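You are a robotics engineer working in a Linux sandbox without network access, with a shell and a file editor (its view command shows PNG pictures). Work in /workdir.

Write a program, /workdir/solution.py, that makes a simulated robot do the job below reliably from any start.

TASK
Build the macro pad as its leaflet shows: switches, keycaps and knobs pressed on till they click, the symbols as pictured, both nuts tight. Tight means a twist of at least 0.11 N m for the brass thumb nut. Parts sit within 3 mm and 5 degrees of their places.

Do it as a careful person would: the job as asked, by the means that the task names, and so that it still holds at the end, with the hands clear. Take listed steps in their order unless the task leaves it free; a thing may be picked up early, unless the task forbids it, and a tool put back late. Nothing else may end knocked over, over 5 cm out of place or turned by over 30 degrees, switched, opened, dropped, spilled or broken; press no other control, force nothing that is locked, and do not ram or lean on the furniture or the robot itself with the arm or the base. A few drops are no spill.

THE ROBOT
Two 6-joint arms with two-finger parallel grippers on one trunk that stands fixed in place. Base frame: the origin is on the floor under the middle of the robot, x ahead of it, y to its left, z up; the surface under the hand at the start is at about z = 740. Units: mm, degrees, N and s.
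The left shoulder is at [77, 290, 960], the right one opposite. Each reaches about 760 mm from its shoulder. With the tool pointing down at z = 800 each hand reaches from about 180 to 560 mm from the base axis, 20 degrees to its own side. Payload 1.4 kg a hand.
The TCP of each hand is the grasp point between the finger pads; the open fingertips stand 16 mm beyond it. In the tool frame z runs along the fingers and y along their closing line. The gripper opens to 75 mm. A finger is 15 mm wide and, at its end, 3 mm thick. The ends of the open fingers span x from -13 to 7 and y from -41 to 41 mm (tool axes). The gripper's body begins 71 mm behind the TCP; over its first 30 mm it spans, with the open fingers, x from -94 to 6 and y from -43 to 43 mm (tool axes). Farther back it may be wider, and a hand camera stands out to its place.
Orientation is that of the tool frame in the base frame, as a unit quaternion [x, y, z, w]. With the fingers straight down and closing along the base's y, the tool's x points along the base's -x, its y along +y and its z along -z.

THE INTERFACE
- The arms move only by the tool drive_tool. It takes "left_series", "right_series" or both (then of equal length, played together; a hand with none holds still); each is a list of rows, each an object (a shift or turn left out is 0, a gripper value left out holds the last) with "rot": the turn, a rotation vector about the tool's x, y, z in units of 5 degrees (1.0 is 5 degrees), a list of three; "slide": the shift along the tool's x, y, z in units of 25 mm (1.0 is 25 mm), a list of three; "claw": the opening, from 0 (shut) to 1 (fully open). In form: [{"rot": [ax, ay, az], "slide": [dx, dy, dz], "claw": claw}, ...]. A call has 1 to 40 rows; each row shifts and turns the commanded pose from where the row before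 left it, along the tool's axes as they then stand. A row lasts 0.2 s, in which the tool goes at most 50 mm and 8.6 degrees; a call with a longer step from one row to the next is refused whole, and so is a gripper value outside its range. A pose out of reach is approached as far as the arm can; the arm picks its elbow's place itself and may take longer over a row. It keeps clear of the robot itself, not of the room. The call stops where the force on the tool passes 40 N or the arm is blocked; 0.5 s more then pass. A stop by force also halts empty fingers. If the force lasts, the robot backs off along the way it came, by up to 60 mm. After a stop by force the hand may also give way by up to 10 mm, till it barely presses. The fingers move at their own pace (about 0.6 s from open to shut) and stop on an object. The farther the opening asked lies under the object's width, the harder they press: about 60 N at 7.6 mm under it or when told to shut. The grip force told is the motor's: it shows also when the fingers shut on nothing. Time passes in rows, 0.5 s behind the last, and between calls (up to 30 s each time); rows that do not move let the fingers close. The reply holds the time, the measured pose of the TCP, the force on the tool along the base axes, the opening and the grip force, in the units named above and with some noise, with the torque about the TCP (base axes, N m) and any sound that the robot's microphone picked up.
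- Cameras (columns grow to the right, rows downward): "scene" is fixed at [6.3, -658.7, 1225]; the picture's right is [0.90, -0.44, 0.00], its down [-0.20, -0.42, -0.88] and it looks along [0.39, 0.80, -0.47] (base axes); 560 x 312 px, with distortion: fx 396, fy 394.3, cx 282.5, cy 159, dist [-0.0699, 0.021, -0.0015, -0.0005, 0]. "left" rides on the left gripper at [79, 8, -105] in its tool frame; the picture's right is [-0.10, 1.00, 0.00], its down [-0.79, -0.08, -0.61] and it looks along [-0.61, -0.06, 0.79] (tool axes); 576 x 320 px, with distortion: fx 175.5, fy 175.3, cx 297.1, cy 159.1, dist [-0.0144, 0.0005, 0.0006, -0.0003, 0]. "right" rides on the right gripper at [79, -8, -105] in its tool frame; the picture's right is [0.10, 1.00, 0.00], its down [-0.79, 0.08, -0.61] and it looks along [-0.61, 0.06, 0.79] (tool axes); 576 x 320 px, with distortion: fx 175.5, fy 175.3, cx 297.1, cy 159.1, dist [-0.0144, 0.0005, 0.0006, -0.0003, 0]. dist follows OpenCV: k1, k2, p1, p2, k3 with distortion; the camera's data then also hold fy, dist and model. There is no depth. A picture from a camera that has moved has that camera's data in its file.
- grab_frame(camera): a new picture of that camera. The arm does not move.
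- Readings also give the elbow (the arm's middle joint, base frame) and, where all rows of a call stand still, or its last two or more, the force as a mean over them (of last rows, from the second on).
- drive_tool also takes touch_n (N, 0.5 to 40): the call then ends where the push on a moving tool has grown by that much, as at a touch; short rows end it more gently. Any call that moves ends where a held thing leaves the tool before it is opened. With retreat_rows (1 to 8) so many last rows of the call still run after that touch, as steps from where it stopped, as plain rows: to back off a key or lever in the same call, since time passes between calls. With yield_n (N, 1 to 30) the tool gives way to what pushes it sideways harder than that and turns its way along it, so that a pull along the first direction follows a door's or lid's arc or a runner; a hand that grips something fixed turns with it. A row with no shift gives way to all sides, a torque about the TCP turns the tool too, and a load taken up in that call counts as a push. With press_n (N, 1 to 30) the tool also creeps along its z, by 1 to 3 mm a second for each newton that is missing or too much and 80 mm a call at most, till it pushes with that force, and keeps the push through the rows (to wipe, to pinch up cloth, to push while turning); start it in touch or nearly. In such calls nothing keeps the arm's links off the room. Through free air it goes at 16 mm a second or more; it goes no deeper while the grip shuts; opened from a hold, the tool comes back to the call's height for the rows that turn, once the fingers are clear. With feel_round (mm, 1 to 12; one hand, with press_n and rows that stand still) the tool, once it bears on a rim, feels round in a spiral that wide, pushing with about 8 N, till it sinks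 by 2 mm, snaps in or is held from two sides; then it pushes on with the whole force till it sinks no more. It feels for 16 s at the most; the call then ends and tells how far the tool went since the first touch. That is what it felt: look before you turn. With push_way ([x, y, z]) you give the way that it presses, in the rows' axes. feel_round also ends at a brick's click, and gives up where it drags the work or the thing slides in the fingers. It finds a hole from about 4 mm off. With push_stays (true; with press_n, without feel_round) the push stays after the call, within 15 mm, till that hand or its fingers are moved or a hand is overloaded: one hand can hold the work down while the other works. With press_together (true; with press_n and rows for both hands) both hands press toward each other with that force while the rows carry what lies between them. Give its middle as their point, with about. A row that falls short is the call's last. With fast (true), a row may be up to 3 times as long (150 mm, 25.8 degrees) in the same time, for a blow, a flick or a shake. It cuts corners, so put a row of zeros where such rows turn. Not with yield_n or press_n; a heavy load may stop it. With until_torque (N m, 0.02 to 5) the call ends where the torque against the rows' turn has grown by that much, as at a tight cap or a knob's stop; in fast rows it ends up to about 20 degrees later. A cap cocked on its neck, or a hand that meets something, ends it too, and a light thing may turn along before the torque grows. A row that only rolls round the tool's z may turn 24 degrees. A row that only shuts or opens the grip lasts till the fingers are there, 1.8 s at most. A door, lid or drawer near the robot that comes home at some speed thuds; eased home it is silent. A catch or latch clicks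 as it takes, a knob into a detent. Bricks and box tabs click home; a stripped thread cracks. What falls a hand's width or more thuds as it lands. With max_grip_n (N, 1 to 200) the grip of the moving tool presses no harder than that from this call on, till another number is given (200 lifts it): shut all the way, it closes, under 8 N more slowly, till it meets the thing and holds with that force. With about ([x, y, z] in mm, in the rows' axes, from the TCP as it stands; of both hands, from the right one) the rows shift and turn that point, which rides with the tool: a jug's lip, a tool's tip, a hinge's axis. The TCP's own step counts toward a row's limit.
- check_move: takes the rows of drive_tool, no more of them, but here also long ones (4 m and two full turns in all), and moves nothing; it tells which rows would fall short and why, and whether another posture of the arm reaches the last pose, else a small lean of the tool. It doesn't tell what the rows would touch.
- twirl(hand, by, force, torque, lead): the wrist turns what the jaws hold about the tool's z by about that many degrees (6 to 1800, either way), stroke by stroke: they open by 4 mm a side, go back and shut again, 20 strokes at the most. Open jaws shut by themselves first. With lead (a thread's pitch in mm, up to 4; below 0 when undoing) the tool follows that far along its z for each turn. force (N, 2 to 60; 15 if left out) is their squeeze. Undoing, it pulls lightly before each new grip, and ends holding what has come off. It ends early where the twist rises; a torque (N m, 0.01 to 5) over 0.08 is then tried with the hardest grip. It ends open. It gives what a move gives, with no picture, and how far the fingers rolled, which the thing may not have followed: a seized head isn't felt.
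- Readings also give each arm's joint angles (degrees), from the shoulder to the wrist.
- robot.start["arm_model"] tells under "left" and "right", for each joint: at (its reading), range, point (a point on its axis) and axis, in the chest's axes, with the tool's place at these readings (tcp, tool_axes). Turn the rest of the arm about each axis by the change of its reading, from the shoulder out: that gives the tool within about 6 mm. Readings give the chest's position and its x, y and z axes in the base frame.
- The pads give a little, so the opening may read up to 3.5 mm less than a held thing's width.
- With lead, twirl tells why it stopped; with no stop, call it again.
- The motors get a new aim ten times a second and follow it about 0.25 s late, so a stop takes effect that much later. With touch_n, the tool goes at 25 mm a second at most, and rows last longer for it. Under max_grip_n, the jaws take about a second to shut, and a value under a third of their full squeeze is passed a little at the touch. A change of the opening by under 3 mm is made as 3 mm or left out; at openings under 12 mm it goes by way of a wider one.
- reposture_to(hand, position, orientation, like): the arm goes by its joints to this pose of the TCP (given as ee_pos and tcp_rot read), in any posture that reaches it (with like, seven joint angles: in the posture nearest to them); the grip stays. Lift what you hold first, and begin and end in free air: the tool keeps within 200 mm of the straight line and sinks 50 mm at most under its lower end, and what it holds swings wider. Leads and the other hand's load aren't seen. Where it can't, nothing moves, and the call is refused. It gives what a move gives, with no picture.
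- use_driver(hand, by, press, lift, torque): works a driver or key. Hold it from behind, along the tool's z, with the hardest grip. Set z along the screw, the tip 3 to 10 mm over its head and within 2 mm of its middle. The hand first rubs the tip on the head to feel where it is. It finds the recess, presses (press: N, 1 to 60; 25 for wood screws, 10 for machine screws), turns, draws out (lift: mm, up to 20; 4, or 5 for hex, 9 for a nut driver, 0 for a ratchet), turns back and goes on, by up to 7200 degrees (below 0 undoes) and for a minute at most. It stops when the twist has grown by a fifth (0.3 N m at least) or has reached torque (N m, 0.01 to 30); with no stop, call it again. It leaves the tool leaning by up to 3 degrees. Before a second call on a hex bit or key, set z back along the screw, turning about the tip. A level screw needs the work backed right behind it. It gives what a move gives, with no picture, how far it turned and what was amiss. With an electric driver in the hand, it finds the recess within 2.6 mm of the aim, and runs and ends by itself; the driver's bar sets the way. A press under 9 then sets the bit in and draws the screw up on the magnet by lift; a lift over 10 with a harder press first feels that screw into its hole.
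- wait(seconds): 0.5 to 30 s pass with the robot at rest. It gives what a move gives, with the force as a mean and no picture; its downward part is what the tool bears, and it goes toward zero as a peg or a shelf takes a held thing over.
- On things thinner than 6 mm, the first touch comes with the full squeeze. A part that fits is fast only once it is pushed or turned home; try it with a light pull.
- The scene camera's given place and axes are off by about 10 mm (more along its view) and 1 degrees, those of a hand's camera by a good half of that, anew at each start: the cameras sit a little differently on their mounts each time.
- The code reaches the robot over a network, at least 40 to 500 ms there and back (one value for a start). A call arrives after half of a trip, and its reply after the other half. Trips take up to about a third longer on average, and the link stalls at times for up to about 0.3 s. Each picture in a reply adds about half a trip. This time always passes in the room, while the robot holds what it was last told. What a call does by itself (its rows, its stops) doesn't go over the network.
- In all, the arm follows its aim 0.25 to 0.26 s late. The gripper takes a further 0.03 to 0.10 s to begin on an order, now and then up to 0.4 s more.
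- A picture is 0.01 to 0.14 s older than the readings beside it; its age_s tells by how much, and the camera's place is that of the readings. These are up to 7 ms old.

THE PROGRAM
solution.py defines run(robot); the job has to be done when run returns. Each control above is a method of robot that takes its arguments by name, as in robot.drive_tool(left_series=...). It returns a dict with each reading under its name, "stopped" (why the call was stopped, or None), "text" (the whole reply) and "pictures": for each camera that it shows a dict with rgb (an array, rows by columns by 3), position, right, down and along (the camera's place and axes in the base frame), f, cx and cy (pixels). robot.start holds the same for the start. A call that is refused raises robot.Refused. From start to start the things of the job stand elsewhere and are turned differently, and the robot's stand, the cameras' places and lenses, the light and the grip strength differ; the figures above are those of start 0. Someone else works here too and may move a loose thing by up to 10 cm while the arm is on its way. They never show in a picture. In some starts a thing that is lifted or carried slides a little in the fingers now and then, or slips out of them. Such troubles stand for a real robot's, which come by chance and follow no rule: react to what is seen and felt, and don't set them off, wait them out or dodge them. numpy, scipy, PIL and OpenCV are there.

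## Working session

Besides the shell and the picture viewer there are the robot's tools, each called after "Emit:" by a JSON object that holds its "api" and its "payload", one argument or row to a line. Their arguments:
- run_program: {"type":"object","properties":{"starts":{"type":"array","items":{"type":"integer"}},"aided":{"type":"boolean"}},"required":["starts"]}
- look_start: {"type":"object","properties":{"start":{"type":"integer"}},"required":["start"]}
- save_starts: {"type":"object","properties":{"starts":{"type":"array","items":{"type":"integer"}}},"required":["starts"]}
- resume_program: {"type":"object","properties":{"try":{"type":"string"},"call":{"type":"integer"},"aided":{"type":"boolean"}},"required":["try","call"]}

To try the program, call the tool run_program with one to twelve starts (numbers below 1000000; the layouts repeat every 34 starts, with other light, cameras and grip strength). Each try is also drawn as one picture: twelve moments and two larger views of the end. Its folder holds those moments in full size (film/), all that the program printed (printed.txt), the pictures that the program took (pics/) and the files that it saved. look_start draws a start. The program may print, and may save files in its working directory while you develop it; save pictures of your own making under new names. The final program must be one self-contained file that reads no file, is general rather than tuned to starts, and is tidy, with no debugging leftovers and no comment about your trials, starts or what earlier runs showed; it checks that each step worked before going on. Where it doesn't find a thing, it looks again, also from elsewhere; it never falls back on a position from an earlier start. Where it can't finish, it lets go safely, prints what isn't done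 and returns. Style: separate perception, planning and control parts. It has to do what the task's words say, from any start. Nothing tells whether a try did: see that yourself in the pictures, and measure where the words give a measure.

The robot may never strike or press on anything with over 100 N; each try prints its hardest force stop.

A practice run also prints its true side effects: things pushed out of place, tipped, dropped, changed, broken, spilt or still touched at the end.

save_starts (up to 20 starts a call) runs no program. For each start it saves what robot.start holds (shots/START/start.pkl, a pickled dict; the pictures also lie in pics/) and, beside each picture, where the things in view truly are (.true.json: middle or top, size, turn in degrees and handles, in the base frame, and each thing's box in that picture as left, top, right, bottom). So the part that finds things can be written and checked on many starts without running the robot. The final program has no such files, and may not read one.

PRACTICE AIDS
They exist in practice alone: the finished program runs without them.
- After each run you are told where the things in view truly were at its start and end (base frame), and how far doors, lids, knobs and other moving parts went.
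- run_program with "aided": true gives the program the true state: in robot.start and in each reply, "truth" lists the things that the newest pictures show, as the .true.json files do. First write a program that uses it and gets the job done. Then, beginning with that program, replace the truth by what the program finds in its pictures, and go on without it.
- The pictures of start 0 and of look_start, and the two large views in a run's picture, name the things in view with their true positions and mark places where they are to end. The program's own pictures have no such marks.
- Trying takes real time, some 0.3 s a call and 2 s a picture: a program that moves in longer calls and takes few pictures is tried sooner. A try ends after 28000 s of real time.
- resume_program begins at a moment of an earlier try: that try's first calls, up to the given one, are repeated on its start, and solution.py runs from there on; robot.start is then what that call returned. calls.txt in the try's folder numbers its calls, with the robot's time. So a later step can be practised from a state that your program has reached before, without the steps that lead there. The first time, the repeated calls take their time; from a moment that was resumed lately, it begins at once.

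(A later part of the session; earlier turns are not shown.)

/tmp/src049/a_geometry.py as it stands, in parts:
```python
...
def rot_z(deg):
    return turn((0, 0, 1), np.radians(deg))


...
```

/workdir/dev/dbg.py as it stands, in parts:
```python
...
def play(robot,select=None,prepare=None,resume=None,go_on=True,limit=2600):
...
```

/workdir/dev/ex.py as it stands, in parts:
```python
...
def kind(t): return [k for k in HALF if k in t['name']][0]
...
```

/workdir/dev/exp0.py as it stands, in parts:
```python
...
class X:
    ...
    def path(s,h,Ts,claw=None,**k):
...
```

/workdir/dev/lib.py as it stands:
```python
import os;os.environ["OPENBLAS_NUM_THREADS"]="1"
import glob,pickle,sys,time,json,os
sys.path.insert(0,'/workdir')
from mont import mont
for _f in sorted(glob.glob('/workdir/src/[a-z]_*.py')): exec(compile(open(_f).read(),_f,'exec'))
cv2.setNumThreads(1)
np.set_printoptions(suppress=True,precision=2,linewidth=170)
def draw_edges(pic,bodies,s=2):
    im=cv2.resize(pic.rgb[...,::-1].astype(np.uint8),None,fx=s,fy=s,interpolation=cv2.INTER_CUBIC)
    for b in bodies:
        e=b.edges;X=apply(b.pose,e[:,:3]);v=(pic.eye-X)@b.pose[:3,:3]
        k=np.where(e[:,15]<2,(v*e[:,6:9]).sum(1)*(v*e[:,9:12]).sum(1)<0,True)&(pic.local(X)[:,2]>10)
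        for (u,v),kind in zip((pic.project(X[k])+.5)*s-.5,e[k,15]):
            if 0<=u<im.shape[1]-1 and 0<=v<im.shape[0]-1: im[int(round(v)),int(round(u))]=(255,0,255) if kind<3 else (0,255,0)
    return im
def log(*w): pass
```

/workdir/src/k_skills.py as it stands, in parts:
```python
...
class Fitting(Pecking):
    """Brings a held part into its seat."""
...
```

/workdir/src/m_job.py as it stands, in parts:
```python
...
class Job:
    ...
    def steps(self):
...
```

```bash
cd /workdir; grep -v locate runs/052_start301/log.txt | cut -c1-180 
```

```text
393 origin [375.0 -20.0 752.0] 
393 plan frame 0.00 right [0.0 0.0 3.0]y0t0 [0.0 1.5 9.0]y-90t180 
400 closed 55.5 56.0 [-0.1 -0.5 -0.6][0.0 0.3 -0.1] [-59.6 0.6 9.8]y0t0 <wooden [-60 0 13] y-90 t0> <macro  [55 -1 18] y-90 t0> <wooden top frame [-60 0 13] y-90 t0> case[54.8 0.4]
402    frame 0.78 161 [0.3 -0.1 -0.5][0.2 0.1 -0.0] 
404 DROPPED 0 0 65 0 
404 TROUBLE something has slipped out of the fingers 
411 found again 0.84 [-5.1 0.4 -0.3]y0t1 (#407 #409 #411) <wooden [-6 0 3] y-90 t0> <macro  [55 -1 18] y-90 t0> 
411 plan frame 35.5 right [-19.0 25.0 9.5]y0t0 [0.0 1.5 9.0]y-90t180 
418 closed 16.9 18.0 [-1.5 0.8 -1.2][-0.2 -0.3 0.3] [-5.8 1.1 -0.2]y0t0 <wooden [-6 0 3] y-90 t0> <macro  [55 -1 18] y-90 t0> <-> case[54.8 0.2]0.1
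420    frame 0.81 125 [0.3 0.2 -0.3][0.1 -0.0 0.0] 
431 found again 0.84 [-59.9 -0.7 9.9]y0t1 (#427 #429 #431) <wooden [-60 -1 13] y-90 t0> 
431 plan frame 1.08 right [0.0 0.0 3.0]y0t0 [0.0 1.5 9.0]y-90t180 
440 closed 55.5 56.0 [0.2 -0.1 0.4][0.0 -0.5 -0.1] [-60.2 0.1 9.5]y0t1 <wooden [-60 -1 13] y-90 t0> <macro  [55 -1 18] y-90 t0> <wooden top frame [-60 -1 13] y-90 t0> case[54.9 0.1
442    frame 0.80 160 [0.3 0.2 0.5][-0.0 0.1 -0.1] 
444 DROPPED 66 10 60 0 
444 TROUBLE something has slipped out of the fingers 
451 found again 0.80 [88.5 10.2 16.1]y0t34 (#447 #449 #451) <wooden [90 9 19] y-90 t35> <macro  [55 -1 18] y-90 t0> 
451 plan frame 34.2 left [19.0 25.0 3.0]y0t34 [-0.0 0.1 9.1]y90t170 
461 closed 17.3 18.0 [-0.2 -1.2 0.3][-0.4 -0.5 -0.1] [87.8 9.7 15.0]y0t35 <wooden [91 9 18] y-90 t34> <macro  [55 -1 18] y-90 t0> <-> case[54.7 0.0]0.1
463    frame 0.81 81 [-0.3 -0.4 -0.7][0.1 -0.9 -0.2] 
473 found again 0.92 [-59.6 0.3 9.7]y-1t0 (#469 #471 #473) <wooden [-60 0 13] y-91 t0> <macro  [55 -1 18] y-90 t0> 
473 plan frame 1.19 right [0.0 0.0 3.0]y0t0 [0.0 1.5 9.0]y-90t180 
489 closed 55.5 56.0 [-0.5 -0.9 -1.2][-0.4 -0.3 -0.1] [-59.9 0.8 9.6]y-1t1 <wooden [-60 0 13] y-91 t0> <macro  [55 -1 18] y-90 t0> <wooden top frame [-60 0 13] y-91 t0> case[54.9 0
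491    frame 0.78 164 [0.3 -0.4 -1.2][-0.1 0.1 -0.2] 
493 DROPPED 75 0 60 3 
493 TROUBLE something has slipped out of the fingers 
500 found again 0.76 [86.4 3.6 12.9]y0t35 (#496 #498 #500) <wooden [89 1 19] y-90 t36> <macro  [55 -1 18] y-90 t0> 
500 plan frame 57.4 left [16.4 25.0 6.7]y0t35 [-0.0 0.1 9.1]y90t170 
510 TROUBLE the frame is not where it was 
517 found again 0.83 [88.8 3.4 15.6]y2t30 (#513 #515 #517) <wooden [90 3 19] y-88 t30> <macro  [55 -1 18] y-90 t0> 
517 plan frame 30.6 left [19.0 25.0 3.0]y1t30 [-0.0 0.1 9.1]y90t170 
522 closed 17.4 18.0 [-2.4 -2.1 0.1][-0.4 -0.4 -0.1] [88.3 3.7 15.1]y2t30 <wooden [90 3 19] y-88 t30> <macro  [55 -1 18] y-90 t0> <-> case[54.9 -0.0]0.1
524    frame 0.83 94 [-0.2 -0.9 0.1][-0.8 -0.9 -0.3] 
535 found again 0.92 [-57.9 -0.8 9.7]y-1t0 (#531 #533 #535) <wooden [-58 -2 13] y-91 t0> <macro  [55 -1 18] y-90 t0> 
535 plan frame 0.89 right [0.0 0.0 3.0]y0t0 [0.0 1.5 9.0]y-90t180 
544 closed 55.5 56.0 [1.1 -0.4 -0.6][0.0 -0.5 -0.2] [-58.3 -0.8 9.7]y-1t1 <wooden [-58 -2 13] y-91 t0> <macro  [55 -1 18] y-90 t0> <wooden top frame [-58 -2 13] y-91 t0> case[54.9 
546    frame 0.74 162 [0.3 0.3 -0.9][0.0 0.1 0.0] 
548 DROPPED 110 0 50 0 
548 TROUBLE something has slipped out of the fingers 
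555 found again 0.85 [111.1 -8.1 -0.6]y0t2 (#551 #553 #555) <wooden [111 -9 3] y-90 t0> <macro  [55 -1 18] y-90 t0> 
555 plan frame 40.4 right [19.0 25.0 9.5]y0t0 [-0.0 -1.7 9.0]y-90t160 
566 closed 16.9 18.0 [-0.0 -0.0 1.1][0.1 0.1 -0.1] [110.8 -8.2 -0.6]y-0t1 <wooden [111 -9 3] y-90 t0> <macro  [55 -1 18] y-90 t0> <-> case[54.9 -0.1]0.1
568    frame 0.77 123 [0.5 0.1 0.8][0.2 0.4 0.5] 
580 found again 0.90 [-58.3 -1.1 9.8]y-0t1 (#576 #578 #580) <wooden [-59 -1 13] y-90 t0> <macro  [55 -1 18] y-90 t0> 
580 plan frame 1.40 left [0.0 0.0 3.0]y0t0 [-0.0 0.1 9.1]y90t170 
592 closed 55.5 56.0 [-1.6 -1.7 1.5][0.1 -0.3 -0.2] [-58.7 -0.7 9.6]y-0t2 <wooden [-59 -1 13] y-90 t0> <macro  [55 -1 18] y-90 t0> <wooden top frame [-59 -1 13] y-90 t0> case[55.0 
594    frame 0.81 145 [0.3 -0.2 1.3][0.3 -0.1 -0.1] 
596    frame 0.84 144 [0.3 -0.1 1.3][0.2 -0.2 -0.1] 
601    frame 0.82 144 [0.3 -0.2 1.4][0.2 -0.3 -0.1] 
603    frame 0.83 145 [0.3 -0.2 1.3][0.3 -0.4 -0.1] 
603 peck [0.00 0.00] [-0.6 -0.1 -5.6][-0.1 -0.1 -5.9] 0.30 #603 <wooden top frame [54 -1 32] y-90 t2> case[54.9 -0.2]0.1
605    frame 0.83 174 [0.3 -0.3 1.3][0.3 -0.2 -0.1] 
605 deeper [-0.4 0.6 -7.8][0.1 0.6 -8.3] 5.30 <sw [55 5 22] y0 t0> case[54.9 -0.2]0.1
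608 framed [-0.6 -0.4] [54.7 -0.3 19.5]y-0t0 #608 <wooden [54 -1 23] y-90 t0> <macro  [55 -1 18] y-90 t0> <-> case[54.7 0.1]-0.1
608 DONE the frame clock 1293 real 272 cpu 39
```

```bash
cd /workdir; cat > solution.py <<'E'
import sys;sys.path.insert(0,'/workdir/dev')
from dbg import *
def run(robot):
    ax=Fitting.axes;off={'green':11,'white':-9,'yellow':6.5,'blue':-14}
    Fitting.axes=lambda s:rot_z(off.get(s.kind.name.split()[0],0))@ax(s)
    play(robot,lambda S,steps,job:steps[:4],resume='/workdir/runs/049_start301/0840.ck',limit=1200)
E
```

```text
(no output)
```

Emit:
{"api": "resume_program", "payload": {
  "try": "049_start301",
  "call": 840,
  "aided": true
}}

```text
start 301: the program ran to its end; ended at 3537 s after 362 calls; force stops 0; side effects: none; picture: runs/053_start301/film.png
truly, at the start (base frame, mm): wooden top frame middle [315.0, -20.0, 765.0], turned -90.0 degrees; key switch middle [533.0, -23.0, 748.0], turned -24.0 degrees; key switch middle [282.0, 264.0, 760.0], turned 175.0 degrees; key switch middle [540.0, 84.0, 748.0], turned -49.0 degrees; key switch middle [323.0, 186.0, 760.0], turned 26.0 degrees; key switch middle [370.0, 335.0, 748.0], turned -65.0 degrees; brass thumb nut middle [520.0, 23.0, 747.0], turned -118.0 degrees; brass thumb nut middle [535.0, 195.0, 747.0], turned -150.0 degrees; white keycap middle [541.0, -172.0, 746.0], turned -102.0 degrees; green keycap middle [475.0, -204.0, 758.0], turned -45.0 degrees; red keycap middle [208.0, -336.0, 746.0], turned 175.0 degrees; blue keycap middle [552.0, -258.0, 746.0], turned -128.0 degrees; yellow keycap middle [396.0, -314.0, 758.0], turned -158.0 degrees; encoder knob middle [257.0, -200.0, 760.0], turned -180.0 degrees; encoder knob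 middle [480.0, -356.0, 748.0], turned 165.0 degrees; macro pad board middle [375.0, -20.0, 751.0], turned -90.0 degrees
truly, at the end (base frame, mm): wooden top frame middle [288.0, 40.0, 762.0], turned -147.0 degrees; key switch middle [433.0, -15.0, 774.0], turned -2.0 degrees; key switch middle [436.0, 42.0, 774.0], turned 178.0 degrees; key switch middle [434.0, 4.0, 774.0], turned -93.0 degrees; key switch middle [436.0, 61.0, 774.0], turned -3.0 degrees; key switch middle [435.0, 23.0, 774.0], turned -93.0 degrees; brass thumb nut middle [470.0, -166.0, 760.0], turned -6.0 degrees; brass thumb nut middle [476.0, 73.0, 760.0], turned -42.0 degrees; white keycap middle [541.0, -172.0, 746.0], turned -102.0 degrees; green keycap middle [327.0, 4.0, 758.0], turned -110.0 degrees; red keycap middle [435.0, 23.0, 785.0], turned -90.0 degrees; blue keycap middle [552.0, -258.0, 746.0], turned -128.0 degrees; yellow keycap middle [397.0, -314.0, 758.0], turned -159.0 degrees; encoder knob middle [258.0, -200.0, 760.0], turned 180.0 degrees; encoder knob middle [480.0, -356.0, 748.0], turned 165.0 degrees
trying again: the case is not where it was
TimeoutError('limit')
failed ['the green keycap'] left 3 calls 1203
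```

```bash
cd /workdir; grep -v "locate\|held\|hover\|gauge" runs/053_start301/log.txt | cut -c1-130 | head -70
```

```text
840 origin [375.0 -20.0 752.0] 
840 plan fit green keycap [99.8 -183.7 6.4]y-46t0 (left y-46 l45 o28 sq1 c0.1) 7.86 -90.0 
870 closed 17.2 17.8 [0.1 0.3 0.1][-0.5 0.1 -0.4] [3.8 0.0 12.5] wanted [4.0 0.0 13.0] <green [101 -184 6] y-45 t0> case[60.1 -0.4
874 TROUBLE the case is not where it was 
881 put [-47.5 26.2 6.7]y-109t1 [-0.5 -1.1 -0.3][-0.2 0.1 -0.0] <green [-49 23 11] y-110 t1> case[60.1 -0.4]-0.1
889 found again 0.60 [-88.2 63.1 19.7]y-58t0 (#885 #887 #889) 
895 inspect [-47.5 26.2 6.4] 3 601 green keycap [-48.2 24.2 6.3]y-110t0 (#891 #893 #895) <green [-48 24 6] y-110 t0>
905 spots (2.00 (102 92)) (1.90 (60 42)) (1.70 (95 -147)) (1.60 (60 72)) (1.60 (-57 -97)) (0.90 (122 100)) (0.80 (32 80)) (0.80 (6
906 reply heard: snap 
911 inspect [60.0 42.5 7.0] 3 130 knob [62.1 56.6 11.3]y-80t88 (#907 #909 #911) <sw [61 62 22] y178 t0>
914 inspect [60.0 72.5 7.0] 3 187 knob [63.5 62.5 13.8]y-140t45 (#911 #907 #909) <sw [61 62 22] y178 t0>
918 inspect [102.5 92.5 7.0] 3 () () [102.5 92.5 8.0]y0t0 (#911 #914 #918) <nut [101 93 8] y-42 t90>
922 inspect [122.5 100.0 -5.0] 3 () () [122.5 100.0 -4.0]y0t0 (#918 #920 #922) <nut [101 93 8] y-42 t90>
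929 inspect [95.0 -147.5 7.0] 3 190 nut [95.3 -145.8 8.6]y176t90 (#925 #927 #929) <nut [95 -146 8] y-6 t90>
936 inspect [-57.5 -97.5 7.0] 3 () () [-57.5 -97.5 8.0]y0t0 (#931 #934 #936) <->
940 inspect [67.5 -40.0 7.0] 3 () () [67.5 -40.0 8.0]y0t0 (#909 #938 #940) <->
940 inspect [32.5 80.0 7.0] 3 225 knob [41.5 78.6 11.2]y-100t91 (#911 #920 #907) <sw [61 81 22] y-3 t0>
940 inspect [57.5 127.5 7.0] 3 () () [57.5 127.5 8.0]y0t0 (#922 #920 #918) <->
940 inspect [47.5 117.5 7.0] 3 () () [47.5 117.5 8.0]y0t0 (#922 #907 #920) <->
940 inspect [75.0 -85.0 7.0] 3 () () [75.0 -85.0 8.0]y0t0 (#927 #938 #940) <->
940 inspect [52.5 -45.0 7.0] 3 () () [52.5 -45.0 8.0]y0t0 (#940 #909 #938) <->
940 inspect [77.5 122.5 7.0] 3 () () [77.5 122.5 8.0]y0t0 (#922 #918 #920) <->
940 inspect [32.5 -12.5 7.0] 3 98.4 knob [38.8 -16.3 11.6]y92t85 (#909 #914 #940) <->
940 surplus knob [38.8 -16.3 11.6]y92t85 () 
942 inspect [50.0 -112.5 7.0] 3 () () [50.0 -112.5 8.0]y0t0 (#938 #929 #942) <->
944 inspect [32.5 -47.5 7.0] 3 () () [32.5 -47.5 8.0]y0t0 (#940 #938 #944) <->
944 spots (2.40 (102 92)) (2.30 (-60 -95)) (2.10 (65 45)) (1.90 (45 57)) (1.50 (-137 -7)) (1.30 (-105 12)) (1.20 (60 7)) (1.10 (67
944 inspect [65.0 -60.0 7.0] 3 () () [65.0 -60.0 8.0]y0t0 (#942 #940 #938) <->
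946 inspect [60.0 7.5 7.0] 3 288 knob [59.4 11.9 13.8]y-100t46 (#914 #909 #946) <sw [58 5 22] y-2 t0>
946 surplus knob [63.5 62.5 13.8]y-140t45 () 
946 inspect [45.0 57.5 7.0] 3 283 knob [60.6 59.1 11.9]y-95t90 (#946 #909 #907) <sw [61 62 22] y178 t0>
952 surplus knob [41.5 78.6 11.2]y-100t91 () 
952 inspect [55.0 105.0 7.0] 3 () () [55.0 105.0 8.0]y0t0 (#922 #907 #920) <sw [61 81 22] y-3 t0>
958 inspect [-105.0 12.5 7.0] 3 () () [-105.0 12.5 8.0]y0t0 (#954 #956 #958) <->
962 inspect [-137.5 -7.5 -5.0] 3 () () [-137.5 -7.5 -4.0]y0t0 (#956 #960 #962) <->
964 inspect [62.5 -137.5 7.0] 3 179 knob [54.6 -128.5 13.3]y-2t36 (#927 #929 #964) <->
964 surplus knob [54.6 -128.5 13.3]y-2t36 () 
969 inspect [-105.0 -175.0 7.0] 3 1695 knob [-116.0 -180.0 8.9]y0t0 (#934 #966 #969) <knob [-117 -180 8] y180 t0>
969 surplus knob [60.6 59.1 11.9]y-95t90 () 
969 inspect [32.5 12.5 7.0] 3 () () [32.5 12.5 8.0]y0t0 (#950 #909 #946) <->
969 inspect [30.0 -35.0 7.0] 3 () () [30.0 -35.0 8.0]y0t0 (#940 #944 #948) <->
969 inspect [80.0 -125.0 7.0] 3 99.4 knob [85.4 -137.4 13.8]y82t47 (#927 #929 #964) <nut [95 -146 8] y-6 t90>
969 surplus knob [85.4 -137.4 13.8]y82t47 () 
969 inspect [25.0 -117.5 7.0] 3 251 knob [34.0 -129.8 11.7]y86t87 (#929 #942 #938) <->
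971 surplus knob [34.0 -129.8 11.7]y86t87 () 
971 spots (2.50 (-60 -95)) (2.40 (102 92)) (2.10 (60 42)) (1.80 (-140 -7)) (1.60 (57 77)) (1.30 (-105 12)) (1.10 (-82 -95)) (1.00 
974 inspect [-82.5 -95.0 7.0] 3 () () [-82.5 -95.0 8.0]y0t0 (#936 #931 #974) <->
974 inspect [52.5 2.5 7.0] 3 258 knob [60.3 7.3 11.4]y84t87 (#950 #948 #909) <sw [58 5 22] y-2 t0>
1012 spots (2.10 (-57 -95)) (2.10 (95 95)) (1.40 (50 100)) (1.20 (82 35)) (1.10 (47 65)) (1.10 (95 127)) (1.00 (72 -35)) (1.00 (35
1018 inspect [32.5 -35.0 7.0] 3 180 knob [21.5 -25.9 12.0]y-0t89 (#1014 #1016 #1018) <->
1028 surplus knob [21.5 -25.9 12.0]y-0t89 () 
1028 inspect [72.5 -35.0 7.0] 3 () () [72.5 -35.0 8.0]y0t0 (#1024 #1014 #1018) <->
1030 inspect [82.5 35.0 7.0] 3 187 knob [74.6 46.5 14.5]y-81t47 (#1026 #1021 #1030) <sw [60 43 22] y-93 t0>
1030 surplus knob [74.6 46.5 14.5]y-81t47 () 
1034 inspect [75.0 60.0 7.0] 3 240 knob [66.6 60.6 14.0]y118t48 (#1030 #1032 #1034) <sw [61 62 22] y178 t0>
1034 surplus knob [66.6 60.6 14.0]y118t48 () 
1034 inspect [47.5 65.0 7.0] 3 230 knob [61.7 62.8 11.2]y1t88 (#1032 #1034 #1030) <sw [61 62 22] y178 t0>
1034 surplus knob [61.7 62.8 11.2]y1t88 () 
1034 inspect [35.0 72.5 7.0] 3 () () [35.0 72.5 8.0]y0t0 (#1034 #1032 #1016) <->
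1034 inspect [50.0 100.0 7.0] 3 121 knob [59.2 86.5 13.8]y-177t47 (#1034 #1030 #1032) <sw [61 81 22] y-3 t0>
1034 surplus knob [59.2 86.5 13.8]y-177t47 () 
1037 inspect [95.0 95.0 7.0] 3 245 knob [96.0 100.8 14.0]y39t45 (#1030 #1034 #1037) <nut [101 93 8] y-42 t90>
1037 surplus knob [96.0 100.8 14.0]y39t45 nut 
1043 inspect [95.0 127.5 7.0] 3 494 knob [85.9 123.3 11.2]y178t91 (#1039 #1041 #1043) <->
1052 surplus knob [59.4 11.9 13.8]y-100t46 () 
1052 inspect [62.5 127.5 7.0] 3 () () [62.5 127.5 8.0]y0t0 (#1052 #1043 #1045) <->
1052 inspect [35.0 12.5 7.0] 3 126 knob [39.0 24.8 11.9]y-100t90 (#1026 #1024 #1021) <sw [59 24 22] y-93 t0>
1052 surplus knob [39.0 24.8 11.9]y-100t90 () 
1058 inspect [-57.5 -95.0 7.0] 3 () () [-57.5 -95.0 8.0]y0t0 (#1054 #1056 #1058) <->
1060 inspect [-85.0 -95.0 7.0] 3 () () [-85.0 -95.0 8.0]y0t0 (#1054 #1058 #1060) <->
```

```bash
cd /workdir; cat > solution.py <<'E'
import sys;sys.path.insert(0,'/workdir/dev')
from dbg import *
def prep(S,job,L):
    if S in (311,312):
        ax=Fitting.axes;off={'red':8,'green':11,'white':-9,'yellow':6.5,'blue':-14}
        Fitting.axes=lambda s:rot_z(off.get(s.kind.name.split()[0],0)*(job.failures==0))@ax(s)
def run(robot): play(robot,None,prep,limit=2200)
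E
```

```text
(no output)
```

Emit:
{"api": "run_program", "payload": {
  "starts": [311,312,313,314,315,316,317,318,319,320,321,322],
  "aided": true
}}

```text
start 311: the program ran to its end; ended at 2726 s after 1449 calls; force stops 0; side effects: none; picture: runs/054_start311/film.png
truly, at the start (base frame, mm): wooden top frame middle [315.0, 80.0, 765.0], turned -90.0 degrees; key switch middle [516.0, 91.0, 748.0], turned 136.0 degrees; key switch middle [249.0, 404.0, 748.0], turned 141.0 degrees; key switch middle [236.0, 159.0, 748.0], turned 167.0 degrees; key switch middle [464.0, 306.0, 762.0], turned -121.0 degrees; key switch middle [420.0, 397.0, 748.0], turned 33.0 degrees; brass thumb nut middle [457.0, 429.0, 747.0], turned 116.0 degrees; brass thumb nut middle [275.0, 321.0, 759.0], turned 29.0 degrees; white keycap middle [220.0, 18.0, 746.0], turned 14.0 degrees; green keycap middle [211.0, -48.0, 746.0], turned -105.0 degrees; red keycap middle [626.0, -165.0, 746.0], turned -59.0 degrees; blue keycap middle [585.0, -156.0, 746.0], turned -26.0 degrees; yellow keycap middle [345.0, -180.0, 758.0], turned 101.0 degrees; encoder knob middle [520.0, -68.0, 748.0], turned -23.0 degrees; encoder knob middle [293.0, -268.0, 748.0], turned 122.0 degrees; macro pad case middle [430.0, 80.0, 770.0], turned -90.0 degrees
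truly, at the end (base frame, mm): wooden top frame middle [434.0, 78.0, 775.0], turned -90.0 degrees; key switch middle [434.0, 161.0, 774.0], turned 0.0 degrees; brass thumb nut middle [434.0, -39.0, 785.0], turned 37.0 degrees; brass thumb nut middle [434.0, 197.0, 785.0], turned -20.0 degrees; white keycap middle [434.0, 161.0, 785.0], turned -90.0 degrees; green keycap middle [434.0, 142.0, 785.0], turned -90.0 degrees; red keycap middle [434.0, 123.0, 785.0], turned -83.0 degrees; blue keycap middle [434.0, 104.0, 785.0], turned -90.0 degrees; yellow keycap middle [434.0, 85.0, 785.0], turned -85.0 degrees; encoder knob middle [434.0, 45.0, 787.0], turned -173.0 degrees; encoder knob middle [434.0, 5.0, 787.0], turned 167.0 degrees; macro pad board middle [375.0, 80.0, 751.0], turned -90.0 degrees; macro pad case middle [434.0, 79.0, 770.0], turned -90.0 degrees
trying again: the green keycap does not go in
trying again: the white keycap does not go in
trying again: the blue keycap does not go in
failed [] left 0 calls 1449

start 312: the program ran to its end; ended at 2446 s after 1290 calls; force stops 0; side effects: none; picture: runs/054_start312/film.png
truly, at the start (base frame, mm): wooden top frame middle [315.0, -20.0, 765.0], turned -90.0 degrees; key switch middle [536.0, -123.0, 748.0], turned 8.0 degrees; key switch middle [516.0, 21.0, 748.0], turned -179.0 degrees; key switch middle [348.0, 139.0, 760.0], turned -141.0 degrees; key switch middle [231.0, 173.0, 748.0], turned 13.0 degrees; key switch middle [443.0, 350.0, 748.0], turned 10.0 degrees; brass thumb nut middle [466.0, 303.0, 747.0], turned 150.0 degrees; brass thumb nut middle [218.0, 244.0, 747.0], turned 69.0 degrees; white keycap middle [540.0, -203.0, 746.0], turned -102.0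 degrees; green keycap middle [506.0, -162.0, 752.0], turned 134.0 degrees; red keycap middle [219.0, -264.0, 746.0], turned 65.0 degrees; blue keycap middle [250.0, -347.0, 746.0], turned -94.0 degrees; yellow keycap middle [575.0, -378.0, 746.0], turned 170.0 degrees; encoder knob middle [525.0, -45.0, 748.0], turned -39.0 degrees; encoder knob middle [538.0, -319.0, 748.0], turned 143.0 degrees; macro pad board middle [375.0, -20.0, 751.0], turned -90.0 degrees
truly, at the end (base frame, mm): wooden top frame middle [431.0, -24.0, 775.0], turned -90.0 degrees; key switch middle [431.0, 21.0, 774.0], turned -180.0 degrees; key switch middle [431.0, 2.0, 774.0], turned 179.0 degrees; key switch middle [431.0, 59.0, 774.0], turned 180.0 degrees; key switch middle [431.0, -17.0, 774.0], turned 0.0 degrees; key switch middle [431.0, 40.0, 774.0], turned 0.0 degrees; brass thumb nut middle [432.0, 95.0, 785.0], turned 94.0 degrees; brass thumb nut middle [431.0, -141.0, 785.0], turned 2.0 degrees; white keycap middle [431.0, 59.0, 785.0], turned -98.0 degrees; green keycap middle [431.0, 40.0, 785.0], turned -91.0 degrees; red keycap middle [431.0, 21.0, 785.0], turned -84.0 degrees; blue keycap middle [431.0, 2.0, 785.0], turned -90.0 degrees; yellow keycap middle [431.0, -17.0, 785.0], turned -85.0 degrees; encoder knob middle [431.0, -97.0, 787.0], turned -85.0 degrees; encoder knob middle [431.0, -57.0, 787.0], turned -172.0 degrees
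trying again: the frame does not lie flat on the case
trying again: the green keycap is not where it was
trying again: the blue keycap does not go in
failed [] left 0 calls 1290

start 313: the program ran to its end; ended at 2491 s after 1168 calls; force stops 0; side effects: none; picture: runs/054_start313/film.png
truly, at the start (base frame, mm): wooden top frame middle [365.0, -20.0, 765.0], turned -90.0 degrees; key switch middle [488.0, 343.0, 748.0], turned 126.0 degrees; key switch middle [581.0, 228.0, 748.0], turned 118.0 degrees; key switch middle [436.0, 344.0, 748.0], turned 28.0 degrees; key switch middle [440.0, 299.0, 748.0], turned 149.0 degrees; key switch middle [357.0, 324.0, 747.0], turned 12.0 degrees; brass thumb nut middle [555.0, 15.0, 748.0], turned -90.0 degrees; brass thumb nut middle [563.0, 180.0, 747.0], turned -178.0 degrees; white keycap middle [564.0, -219.0, 749.0], turned -146.0 degrees; green keycap middle [275.0, -7.0, 746.0], turned -4.0 degrees; red keycap middle [390.0, -336.0, 749.0], turned 86.0 degrees; blue keycap middle [615.0, -285.0, 746.0], turned -152.0 degrees; yellow keycap middle [515.0, -386.0, 746.0], turned -44.0 degrees; encoder knob middle [592.0, -151.0, 748.0], turned 168.0 degrees; encoder knob middle [494.0, -337.0, 748.0], turned -130.0 degrees; macro pad board middle [425.0, -20.0, 751.0], turned -90.0 degrees
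truly, at the end (base frame, mm): wooden top frame middle [454.0, -18.0, 775.0], turned -92.0 degrees; key switch middle [455.0, 7.0, 774.0], turned 88.0 degrees; key switch middle [456.0, 64.0, 774.0], turned -2.0 degrees; key switch middle [454.0, -12.0, 774.0], turned -1.0 degrees; brass thumb nut middle [450.0, -136.0, 785.0], turned 124.0 degrees; brass thumb nut middle [458.0, 100.0, 785.0], turned 59.0 degrees; white keycap middle [456.0, 64.0, 785.0], turned -91.0 degrees; green keycap middle [456.0, 45.0, 785.0], turned -92.0 degrees; red keycap middle [455.0, 26.0, 785.0], turned -91.0 degrees; blue keycap middle [455.0, 7.0, 785.0], turned -90.0 degrees; yellow keycap middle [454.0, -12.0, 785.0], turned -92.0 degrees; encoder knob middle [452.0, -92.0, 787.0], turned 91.0 degrees; encoder knob middle [453.0, -52.0, 787.0], turned -87.0 degrees
failed [] left 0 calls 1168

start 314: the program ran to its end; ended at 4592 s after 2114 calls; force stops 0; side effects: none; picture: runs/054_start314/film.png
truly, at the start (base frame, mm): wooden top frame middle [365.0, -70.0, 765.0], turned -90.0 degrees; key switch middle [313.0, 168.0, 760.0], turned 35.0 degrees; key switch middle [581.0, 245.0, 748.0], turned -59.0 degrees; key switch middle [307.0, 216.0, 760.0], turned 109.0 degrees; key switch middle [288.0, 49.0, 748.0], turned -21.0 degrees; key switch middle [557.0, 8.0, 748.0], turned 7.0 degrees; brass thumb nut middle [418.0, 264.0, 747.0], turned -155.0 degrees; brass thumb nut middle [583.0, 138.0, 747.0], turned -56.0 degrees; white keycap middle [392.0, -280.0, 758.0], turned 144.0 degrees; green keycap middle [597.0, -99.0, 746.0], turned 15.0 degrees; red keycap middle [552.0, -349.0, 754.0], turned -115.0 degrees; blue keycap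 middle [297.0, -399.0, 746.0], turned -67.0 degrees; yellow keycap middle [474.0, -323.0, 758.0], turned -22.0 degrees; encoder knob middle [284.0, -32.0, 751.0], turned 100.0 degrees; encoder knob middle [524.0, -416.0, 748.0], turned -21.0 degrees; macro pad board middle [425.0, -70.0, 751.0], turned -90.0 degrees
truly, at the end (base frame, mm): wooden top frame middle [457.0, -71.0, 775.0], turned -89.0 degrees; key switch middle [456.0, 12.0, 774.0], turned 1.0 degrees; key switch middle [456.0, -46.0, 774.0], turned -89.0 degrees; key switch middle [456.0, -7.0, 774.0], turned 91.0 degrees; key switch middle [456.0, -26.0, 774.0], turned -89.0 degrees; key switch middle [457.0, -65.0, 774.0], turned -87.0 degrees; brass thumb nut middle [379.0, 78.0, 759.0], turned -113.0 degrees; brass thumb nut middle [445.0, 74.0, 759.0], turned -65.0 degrees; white keycap middle [392.0, -280.0, 758.0], turned 144.0 degrees; green keycap middle [565.0, -177.0, 746.0], turned 18.0 degrees; red keycap middle [564.0, -357.0, 749.0], turned -101.0 degrees; blue keycap middle [297.0, -399.0, 746.0], turned -67.0 degrees; yellow keycap middle [474.0, -323.0, 758.0], turned -22.0 degrees; encoder knob middle [284.0, -32.0, 751.0], turned 100.0 degrees; encoder knob middle [524.0, -416.0, 748.0], turned -21.0 degrees
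trying again: something has slipped out of the fingers
trying again: the frame does not lie flat on the case
trying again: a part cannot be gripped where it lies
trying again: a part cannot be gripped where it lies
trying again: a part cannot be gripped where it lies
trying again: a part cannot be gripped where it lies
trying again: a part cannot be gripped where it lies
trying again: a part cannot be gripped where it lies
trying again: a part cannot be gripped where it lies
trying again: a part cannot be gripped where it lies
trying again: a part cannot be gripped where it lies
trying again: a part cannot be gripped where it lies
trying again: a part cannot be gripped where it lies
trying again: a part cannot be gripped where it lies
trying again: a part cannot be gripped where it lies
trying again: a part cannot be gripped where it lies
trying again: the nut is not in its seat
trying again: the nut is not in its seat
trying again: the nut is not in its seat
trying again: the nut is not in its seat
trying again: the nut is not in its seat
trying again: the nut is not in its seat
trying again: the nut is not in its seat
trying again: the nut is not where it was
trying again: the nut is not in its seat
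trying again: the nut is not in its seat
trying again: the nut is not in its seat
trying again: the nut is not in its seat
trying again: the nut is not in its seat
TimeoutError('limit')
failed ['the frame', 'nut 1'] left 8 calls 2115

start 315: the program ran to its end; ended at 2666 s after 1200 calls; force stops 0; side effects: none; picture: runs/054_start315/film.png
truly, at the start (base frame, mm): wooden top frame middle [365.0, -20.0, 765.0], turned -90.0 degrees; key switch middle [284.0, 183.0, 748.0], turned 160.0 degrees; key switch middle [520.0, 246.0, 760.0], turned -153.0 degrees; key switch middle [596.0, 159.0, 748.0], turned 148.0 degrees; key switch middle [431.0, 302.0, 748.0], turned -105.0 degrees; key switch middle [467.0, 275.0, 760.0], turned 94.0 degrees; brass thumb nut middle [262.0, -133.0, 747.0], turned 2.0 degrees; brass thumb nut middle [452.0, 341.0, 747.0], turned 4.0 degrees; white keycap middle [263.0, -11.0, 746.0], turned -66.0 degrees; green keycap middle [573.0, -36.0, 746.0], turned -81.0 degrees; red keycap middle [398.0, -277.0, 758.0], turned 174.0 degrees; blue keycap middle [437.0, -317.0, 758.0], turned 165.0 degrees; yellow keycap middle [537.0, -274.0, 758.0], turned 149.0 degrees; encoder knob middle [282.0, -158.0, 751.0], turned -82.0 degrees; encoder knob middle [565.0, -348.0, 748.0], turned -14.0 degrees; macro pad board middle [425.0, -20.0, 751.0], turned -90.0 degrees
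truly, at the end (base frame, mm): wooden top frame middle [459.0, -21.0, 775.0], turned -90.0 degrees; key switch middle [459.0, 4.0, 774.0], turned -1.0 degrees; key switch middle [459.0, 62.0, 774.0], turned -179.0 degrees; key switch middle [459.0, -15.0, 774.0], turned 180.0 degrees; key switch middle [459.0, 23.0, 774.0], turned 180.0 degrees; key switch middle [459.0, 42.0, 774.0], turned 90.0 degrees; brass thumb nut middle [459.0, -139.0, 785.0], turned -42.0 degrees; brass thumb nut middle [459.0, 97.0, 785.0], turned -51.0 degrees; white keycap middle [459.0, 62.0, 785.0], turned -90.0 degrees; green keycap middle [459.0, 42.0, 785.0], turned -91.0 degrees; red keycap middle [459.0, 23.0, 785.0], turned -89.0 degrees; blue keycap middle [459.0, 4.0, 785.0], turned -89.0 degrees; yellow keycap middle [459.0, -15.0, 785.0], turned -89.0 degrees; encoder knob middle [459.0, -95.0, 787.0], turned -86.0 degrees; encoder knob middle [459.0, -55.0, 787.0], turned 31.0 degrees
trying again: the white keycap is not where it was
trying again: the knob is not where it was
failed [] left 0 calls 1200

start 316: the program ran to its end; ended at 3398 s after 1845 calls; force stops 0; side effects: none; picture: runs/054_start316/film.png
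truly, at the start (base frame, mm): wooden top frame middle [415.0, 30.0, 765.0], turned -90.0 degrees; key switch middle [583.0, 193.0, 760.0], turned -54.0 degrees; key switch middle [366.0, 75.0, 760.0], turned 88.0 degrees; key switch middle [440.0, 191.0, 760.0], turned -152.0 degrees; key switch middle [364.0, 278.0, 760.0], turned 161.0 degrees; key switch middle [447.0, 293.0, 760.0], turned 47.0 degrees; brass thumb nut middle [313.0, -77.0, 747.0], turned -118.0 degrees; brass thumb nut middle [392.0, 361.0, 747.0], turned 23.0 degrees; white keycap middle [333.0, -154.0, 746.0], turned 114.0 degrees; green keycap middle [593.0, -28.0, 758.0], turned 56.0 degrees; red keycap middle [428.0, -296.0, 746.0], turned -73.0 degrees; blue keycap middle [321.0, -331.0, 746.0], turned -2.0 degrees; yellow keycap middle [602.0, -224.0, 753.0], turned -55.0 degrees; encoder knob middle [471.0, -20.0, 760.0], turned -23.0 degrees; encoder knob middle [314.0, -236.0, 748.0], turned -105.0 degrees; macro pad board middle [475.0, 30.0, 751.0], turned -90.0 degrees
truly, at the end (base frame, mm): wooden top frame middle [497.0, 34.0, 775.0], turned -92.0 degrees; key switch middle [501.0, 116.0, 774.0], turned 87.0 degrees; brass thumb nut middle [502.0, 152.0, 785.0], turned -102.0 degrees; brass thumb nut middle [492.0, -84.0, 785.0], turned 21.0 degrees; white keycap middle [501.0, 116.0, 785.0], turned -94.0 degrees; green keycap middle [500.0, 97.0, 785.0], turned -92.0 degrees; red keycap middle [499.0, 78.0, 785.0], turned -92.0 degrees; blue keycap middle [498.0, 59.0, 785.0], turned -92.0 degrees; yellow keycap middle [497.0, 40.0, 785.0], turned -92.0 degrees; encoder knob middle [496.0, 0.0, 787.0], turned 92.0 degrees; encoder knob middle [494.0, -40.0, 787.0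], turned -78.0 degrees
trying again: the switch is not in its seat
trying again: the switch is not in its seat
trying again: the switch is not in its seat
trying again: the switch is not where it was
trying again: the switch is not where it was
trying again: the switch is not where it was
trying again: the switch is not where it was
trying again: the fingers do not get round the switch
trying again: the fingers do not get round the white keycap
trying again: the fingers do not get round the blue keycap
trying again: the fingers do not get round the blue keycap
failed [] left 0 calls 1845

start 317: the program ran to its end; ended at 2215 s after 1144 calls; force stops 0; side effects: none; picture: runs/054_start317/film.png
truly, at the start (base frame, mm): wooden top frame middle [315.0, 30.0, 765.0], turned -90.0 degrees; key switch middle [239.0, 329.0, 748.0], turned -144.0 degrees; key switch middle [521.0, 286.0, 748.0], turned -139.0 degrees; key switch middle [524.0, 325.0, 748.0], turned -127.0 degrees; key switch middle [215.0, 293.0, 747.0], turned 137.0 degrees; key switch middle [239.0, 61.0, 748.0], turned 113.0 degrees; brass thumb nut middle [500.0, 365.0, 747.0], turned -178.0 degrees; brass thumb nut middle [262.0, 114.0, 759.0], turned 32.0 degrees; white keycap middle [281.0, -129.0, 758.0], turned 80.0 degrees; green keycap middle [259.0, 14.0, 758.0], turned -81.0 degrees; red keycap middle [569.0, -225.0, 746.0], turned 34.0 degrees; blue keycap middle [206.0, -265.0, 746.0], turned -51.0 degrees; yellow keycap middle [525.0, -275.0, 746.0], turned -22.0 degrees; encoder knob middle [533.0, 17.0, 748.0], turned -148.0 degrees; encoder knob middle [465.0, -233.0, 760.0], turned -90.0 degrees; macro pad board middle [375.0, 30.0, 751.0], turned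 -90.0 degrees
truly, at the end (base frame, mm): wooden top frame middle [434.0, 30.0, 775.0], turned -91.0 degrees; key switch middle [435.0, 36.0, 774.0], turned 179.0 degrees; key switch middle [436.0, 112.0, 774.0], turned 179.0 degrees; brass thumb nut middle [433.0, -88.0, 785.0], turned -166.0 degrees; brass thumb nut middle [437.0, 148.0, 785.0], turned -35.0 degrees; white keycap middle [436.0, 112.0, 785.0], turned -91.0 degrees; green keycap middle [436.0, 93.0, 785.0], turned -91.0 degrees; red keycap middle [436.0, 74.0, 785.0], turned -91.0 degrees; blue keycap middle [435.0, 55.0, 785.0], turned -92.0 degrees; yellow keycap middle [435.0, 36.0, 785.0], turned -91.0 degrees; encoder knob middle [434.0, -44.0, 787.0], turned 151.0 degrees; encoder knob middle [434.0, -4.0, 787.0], turned -61.0 degrees
trying again: the switch is not where it was
trying again: the blue keycap does not lie well in the fingers
failed [] left 0 calls 1144

start 318: the program ran to its end; ended at 2218 s after 1168 calls; force stops 0; side effects: none; picture: runs/054_start318/film.png
truly, at the start (base frame, mm): wooden top frame middle [315.0, 30.0, 765.0], turned -90.0 degrees; key switch middle [381.0, 105.0, 760.0], turned -178.0 degrees; key switch middle [345.0, 360.0, 748.0], turned -25.0 degrees; key switch middle [266.0, 244.0, 760.0], turned -174.0 degrees; key switch middle [536.0, 157.0, 747.0], turned 142.0 degrees; key switch middle [558.0, 97.0, 748.0], turned -72.0 degrees; brass thumb nut middle [262.0, 314.0, 759.0], turned -62.0 degrees; brass thumb nut middle [383.0, 368.0, 747.0], turned 146.0 degrees; white keycap middle [330.0, -134.0, 758.0], turned 105.0 degrees; green keycap middle [280.0, -131.0, 758.0], turned 149.0 degrees; red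 keycap middle [390.0, -257.0, 758.0], turned -139.0 degrees; blue keycap middle [265.0, -229.0, 758.0], turned 165.0 degrees; yellow keycap middle [264.0, -185.0, 758.0], turned 66.0 degrees; encoder knob middle [228.0, 104.0, 748.0], turned 124.0 degrees; encoder knob middle [329.0, -226.0, 760.0], turned 59.0 degrees; macro pad board middle [375.0, 30.0, 751.0], turned -90.0 degrees
truly, at the end (base frame, mm): wooden top frame middle [433.0, 30.0, 775.0], turned -90.0 degrees; brass thumb nut middle [434.0, -88.0, 785.0], turned -86.0 degrees; brass thumb nut middle [432.0, 148.0, 785.0], turned 96.0 degrees; white keycap middle [433.0, 112.0, 785.0], turned -90.0 degrees; green keycap middle [433.0, 93.0, 785.0], turned -90.0 degrees; red keycap middle [433.0, 74.0, 785.0], turned -90.0 degrees; blue keycap middle [433.0, 55.0, 785.0], turned -90.0 degrees; yellow keycap middle [433.0, 36.0, 785.0], turned -91.0 degrees; encoder knob middle [434.0, -44.0, 787.0], turned 84.0 degrees; encoder knob middle [434.0, -4.0, 787.0], turned 89.0 degrees
trying again: something has slipped out of the fingers
failed [] left 0 calls 1168

start 319: the program ran to its end; ended at 2471 s after 1389 calls; force stops 0; side effects: none; picture: runs/054_start319/film.png
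truly, at the start (base frame, mm): wooden top frame middle [365.0, 30.0, 765.0], turned -90.0 degrees; key switch middle [388.0, 362.0, 748.0], turned 78.0 degrees; key switch middle [599.0, 205.0, 748.0], turned 121.0 degrees; key switch middle [376.0, 382.0, 748.0], turned 86.0 degrees; key switch middle [548.0, 357.0, 748.0], turned -125.0 degrees; key switch middle [483.0, 290.0, 760.0], turned -153.0 degrees; brass thumb nut middle [579.0, 79.0, 747.0], turned 54.0 degrees; brass thumb nut middle [423.0, 347.0, 747.0], turned 25.0 degrees; white keycap middle [590.0, 7.0, 746.0], turned -19.0 degrees; green keycap middle [298.0, 3.0, 754.0], turned -64.0 degrees; red keycap middle [264.0, -231.0, 746.0], turned -111.0 degrees; blue keycap middle [485.0, -243.0, 758.0], turned -167.0 degrees; yellow keycap middle [576.0, -254.0, 746.0], turned -156.0 degrees; encoder knob middle [475.0, -168.0, 760.0], turned -151.0 degrees; encoder knob middle [352.0, -268.0, 760.0], turned 8.0 degrees; macro pad board middle [425.0, 30.0, 751.0], turned -90.0 degrees
truly, at the end (base frame, mm): wooden top frame middle [451.0, 32.0, 775.0], turned -91.0 degrees; key switch middle [452.0, 57.0, 774.0], turned 88.0 degrees; key switch middle [451.0, 38.0, 774.0], turned 178.0 degrees; key switch middle [453.0, 114.0, 774.0], turned 179.0 degrees; brass thumb nut middle [448.0, -86.0, 785.0], turned 3.0 degrees; brass thumb nut middle [454.0, 150.0, 785.0], turned -43.0 degrees; white keycap middle [453.0, 114.0, 785.0], turned -92.0 degrees; green keycap middle [453.0, 95.0, 785.0], turned -89.0 degrees; red keycap middle [452.0, 76.0, 785.0], turned -92.0 degrees; blue keycap middle [452.0, 57.0, 785.0], turned -91.0 degrees; yellow keycap middle [451.0, 38.0, 785.0], turned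 -91.0 degrees; encoder knob middle [449.0, -42.0, 787.0], turned -122.0 degrees; encoder knob middle [450.0, -2.0, 787.0], turned 51.0 degrees
trying again: the green keycap is not where it was
failed [] left 0 calls 1389

start 320: the program ran to its end; ended at 2266 s after 1205 calls; force stops 0; side effects: none; picture: runs/054_start320/film.png
truly, at the start (base frame, mm): wooden top frame middle [365.0, -70.0, 765.0], turned -90.0 degrees; key switch middle [379.0, 220.0, 760.0], turned 135.0 degrees; key switch middle [402.0, 132.0, 760.0], turned -1.0 degrees; key switch middle [560.0, 81.0, 748.0], turned 82.0 degrees; key switch middle [562.0, -82.0, 748.0], turned 160.0 degrees; key switch middle [532.0, 179.0, 760.0], turned 139.0 degrees; brass thumb nut middle [269.0, 144.0, 747.0], turned -156.0 degrees; brass thumb nut middle [587.0, 37.0, 747.0], turned 84.0 degrees; white keycap middle [261.0, 68.0, 746.0], turned -147.0 degrees; green keycap middle [266.0, -212.0, 746.0], turned 170.0 degrees; red keycap middle [380.0, -307.0, 758.0], turned -73.0 degrees; blue keycap middle [562.0, -314.0, 746.0], turned 97.0 degrees; yellow keycap middle [610.0, -329.0, 746.0], turned 79.0 degrees; encoder knob middle [566.0, -32.0, 751.0], turned -48.0 degrees; encoder knob middle [275.0, -300.0, 748.0], turned -58.0 degrees; macro pad board middle [425.0, -70.0, 751.0], turned -90.0 degrees
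truly, at the end (base frame, mm): wooden top frame middle [453.0, -72.0, 775.0], turned -92.0 degrees; key switch middle [455.0, -28.0, 774.0], turned 88.0 degrees; key switch middle [455.0, -9.0, 774.0], turned -2.0 degrees; key switch middle [454.0, -47.0, 774.0], turned -1.0 degrees; key switch middle [456.0, 10.0, 774.0], turned -2.0 degrees; brass thumb nut middle [457.0, 46.0, 785.0], turned 142.0 degrees; brass thumb nut middle [450.0, -190.0, 785.0], turned 69.0 degrees; white keycap middle [456.0, 10.0, 785.0], turned -91.0 degrees; green keycap middle [455.0, -9.0, 785.0], turned -91.0 degrees; red keycap middle [455.0, -28.0, 785.0], turned -91.0 degrees; blue keycap middle [454.0, -47.0, 785.0], turned -91.0 degrees; yellow keycap middle [454.0, -66.0, 785.0], turned -92.0 degrees; encoder knob middle [451.0, -146.0, 787.0], turned -28.0 degrees; encoder knob middle [452.0, -106.0, 787.0], turned -29.0 degrees
failed [] left 0 calls 1205

start 321: the program ran to its end; ended at 2138 s after 970 calls; force stops 0; side effects: none; picture: runs/054_start321/film.png
truly, at the start (base frame, mm): wooden top frame middle [315.0, 80.0, 765.0], turned -90.0 degrees; key switch middle [320.0, 399.0, 748.0], turned 142.0 degrees; key switch middle [404.0, 344.0, 760.0], turned 123.0 degrees; key switch middle [530.0, 238.0, 748.0], turned -75.0 degrees; key switch middle [491.0, 66.0, 760.0], turned 129.0 degrees; key switch middle [367.0, 113.0, 760.0], turned 142.0 degrees; brass thumb nut middle [349.0, 439.0, 747.0], turned -158.0 degrees; brass thumb nut middle [356.0, 397.0, 747.0], turned -143.0 degrees; white keycap middle [546.0, 113.0, 746.0], turned 25.0 degrees; green keycap middle [535.0, -32.0, 746.0], turned 80.0 degrees; red keycap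 middle [270.0, -171.0, 758.0], turned -40.0 degrees; blue keycap middle [624.0, -170.0, 746.0], turned -89.0 degrees; yellow keycap middle [492.0, -132.0, 758.0], turned -117.0 degrees; encoder knob middle [236.0, -94.0, 748.0], turned -166.0 degrees; encoder knob middle [389.0, -162.0, 760.0], turned -45.0 degrees; macro pad board middle [375.0, 80.0, 751.0], turned -90.0 degrees
truly, at the end (base frame, mm): wooden top frame middle [430.0, 80.0, 775.0], turned -90.0 degrees; key switch middle [431.0, 86.0, 774.0], turned 90.0 degrees; brass thumb nut middle [432.0, 198.0, 785.0], turned 144.0 degrees; brass thumb nut middle [430.0, -38.0, 785.0], turned 150.0 degrees; white keycap middle [432.0, 162.0, 785.0], turned -91.0 degrees; green keycap middle [431.0, 143.0, 785.0], turned -90.0 degrees; red keycap middle [431.0, 124.0, 785.0], turned -90.0 degrees; blue keycap middle [431.0, 105.0, 785.0], turned -90.0 degrees; yellow keycap middle [431.0, 86.0, 785.0], turned -90.0 degrees; encoder knob middle [430.0, 6.0, 787.0], turned -121.0 degrees; encoder knob middle [431.0, 46.0, 787.0], turned -15.0 degrees; macro pad board middle [375.0, 80.0, 751.0], turned -90.0 degrees
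failed [] left 0 calls 970

start 322: the program ran to its end; ended at 2793 s after 1552 calls; force stops 0; side effects: none; picture: runs/054_start322/film.png
truly, at the start (base frame, mm): wooden top frame middle [365.0, -70.0, 765.0], turned -90.0 degrees; key switch middle [314.0, 204.0, 760.0], turned -49.0 degrees; key switch middle [596.0, 118.0, 748.0], turned 157.0 degrees; key switch middle [505.0, 304.0, 748.0], turned -49.0 degrees; key switch middle [323.0, 155.0, 760.0], turned 11.0 degrees; key switch middle [286.0, -100.0, 747.0], turned 85.0 degrees; brass thumb nut middle [516.0, 87.0, 759.0], turned -80.0 degrees; brass thumb nut middle [417.0, 207.0, 759.0], turned -173.0 degrees; white keycap middle [583.0, -211.0, 746.0], turned -84.0 degrees; green keycap middle [390.0, -226.0, 758.0], turned 0.0 degrees; red keycap middle [572.0, -272.0, 746.0], turned 107.0 degrees; blue keycap middle [598.0, -335.0, 746.0], turned 12.0 degrees; yellow keycap middle [522.0, -430.0, 746.0], turned -157.0 degrees; encoder knob middle [502.0, -270.0, 760.0], turned 37.0 degrees; encoder knob middle [442.0, -389.0, 748.0], turned 107.0 degrees; macro pad board middle [425.0, -70.0, 751.0], turned -90.0 degrees
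truly, at the end (base frame, mm): wooden top frame middle [449.0, -69.0, 775.0], turned -92.0 degrees; key switch middle [453.0, 13.0, 774.0], turned -92.0 degrees; key switch middle [451.0, -44.0, 774.0], turned 88.0 degrees; key switch middle [451.0, -25.0, 774.0], turned -93.0 degrees; key switch middle [452.0, -6.0, 774.0], turned -2.0 degrees; key switch middle [450.0, -63.0, 774.0], turned 88.0 degrees; brass thumb nut middle [446.0, -187.0, 785.0], turned 170.0 degrees; brass thumb nut middle [454.0, 49.0, 785.0], turned 155.0 degrees; white keycap middle [453.0, 13.0, 785.0], turned -91.0 degrees; green keycap middle [452.0, -6.0, 785.0], turned -92.0 degrees; red keycap middle [451.0, -25.0, 785.0], turned -91.0 degrees; blue keycap middle [451.0, -44.0, 785.0], turned -91.0 degrees; yellow keycap middle [450.0, -63.0, 785.0], turned -92.0 degrees; encoder knob middle [449.0, -103.0, 787.0], turned 64.0 degrees; encoder knob middle [447.0, -143.0, 787.0], turned 149.0 degrees
trying again: the switch is not where it was
trying again: the switch is not where it was
trying again: the switch is not where it was
trying again: the blue keycap does not go in
failed [] left 0 calls 1552
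```

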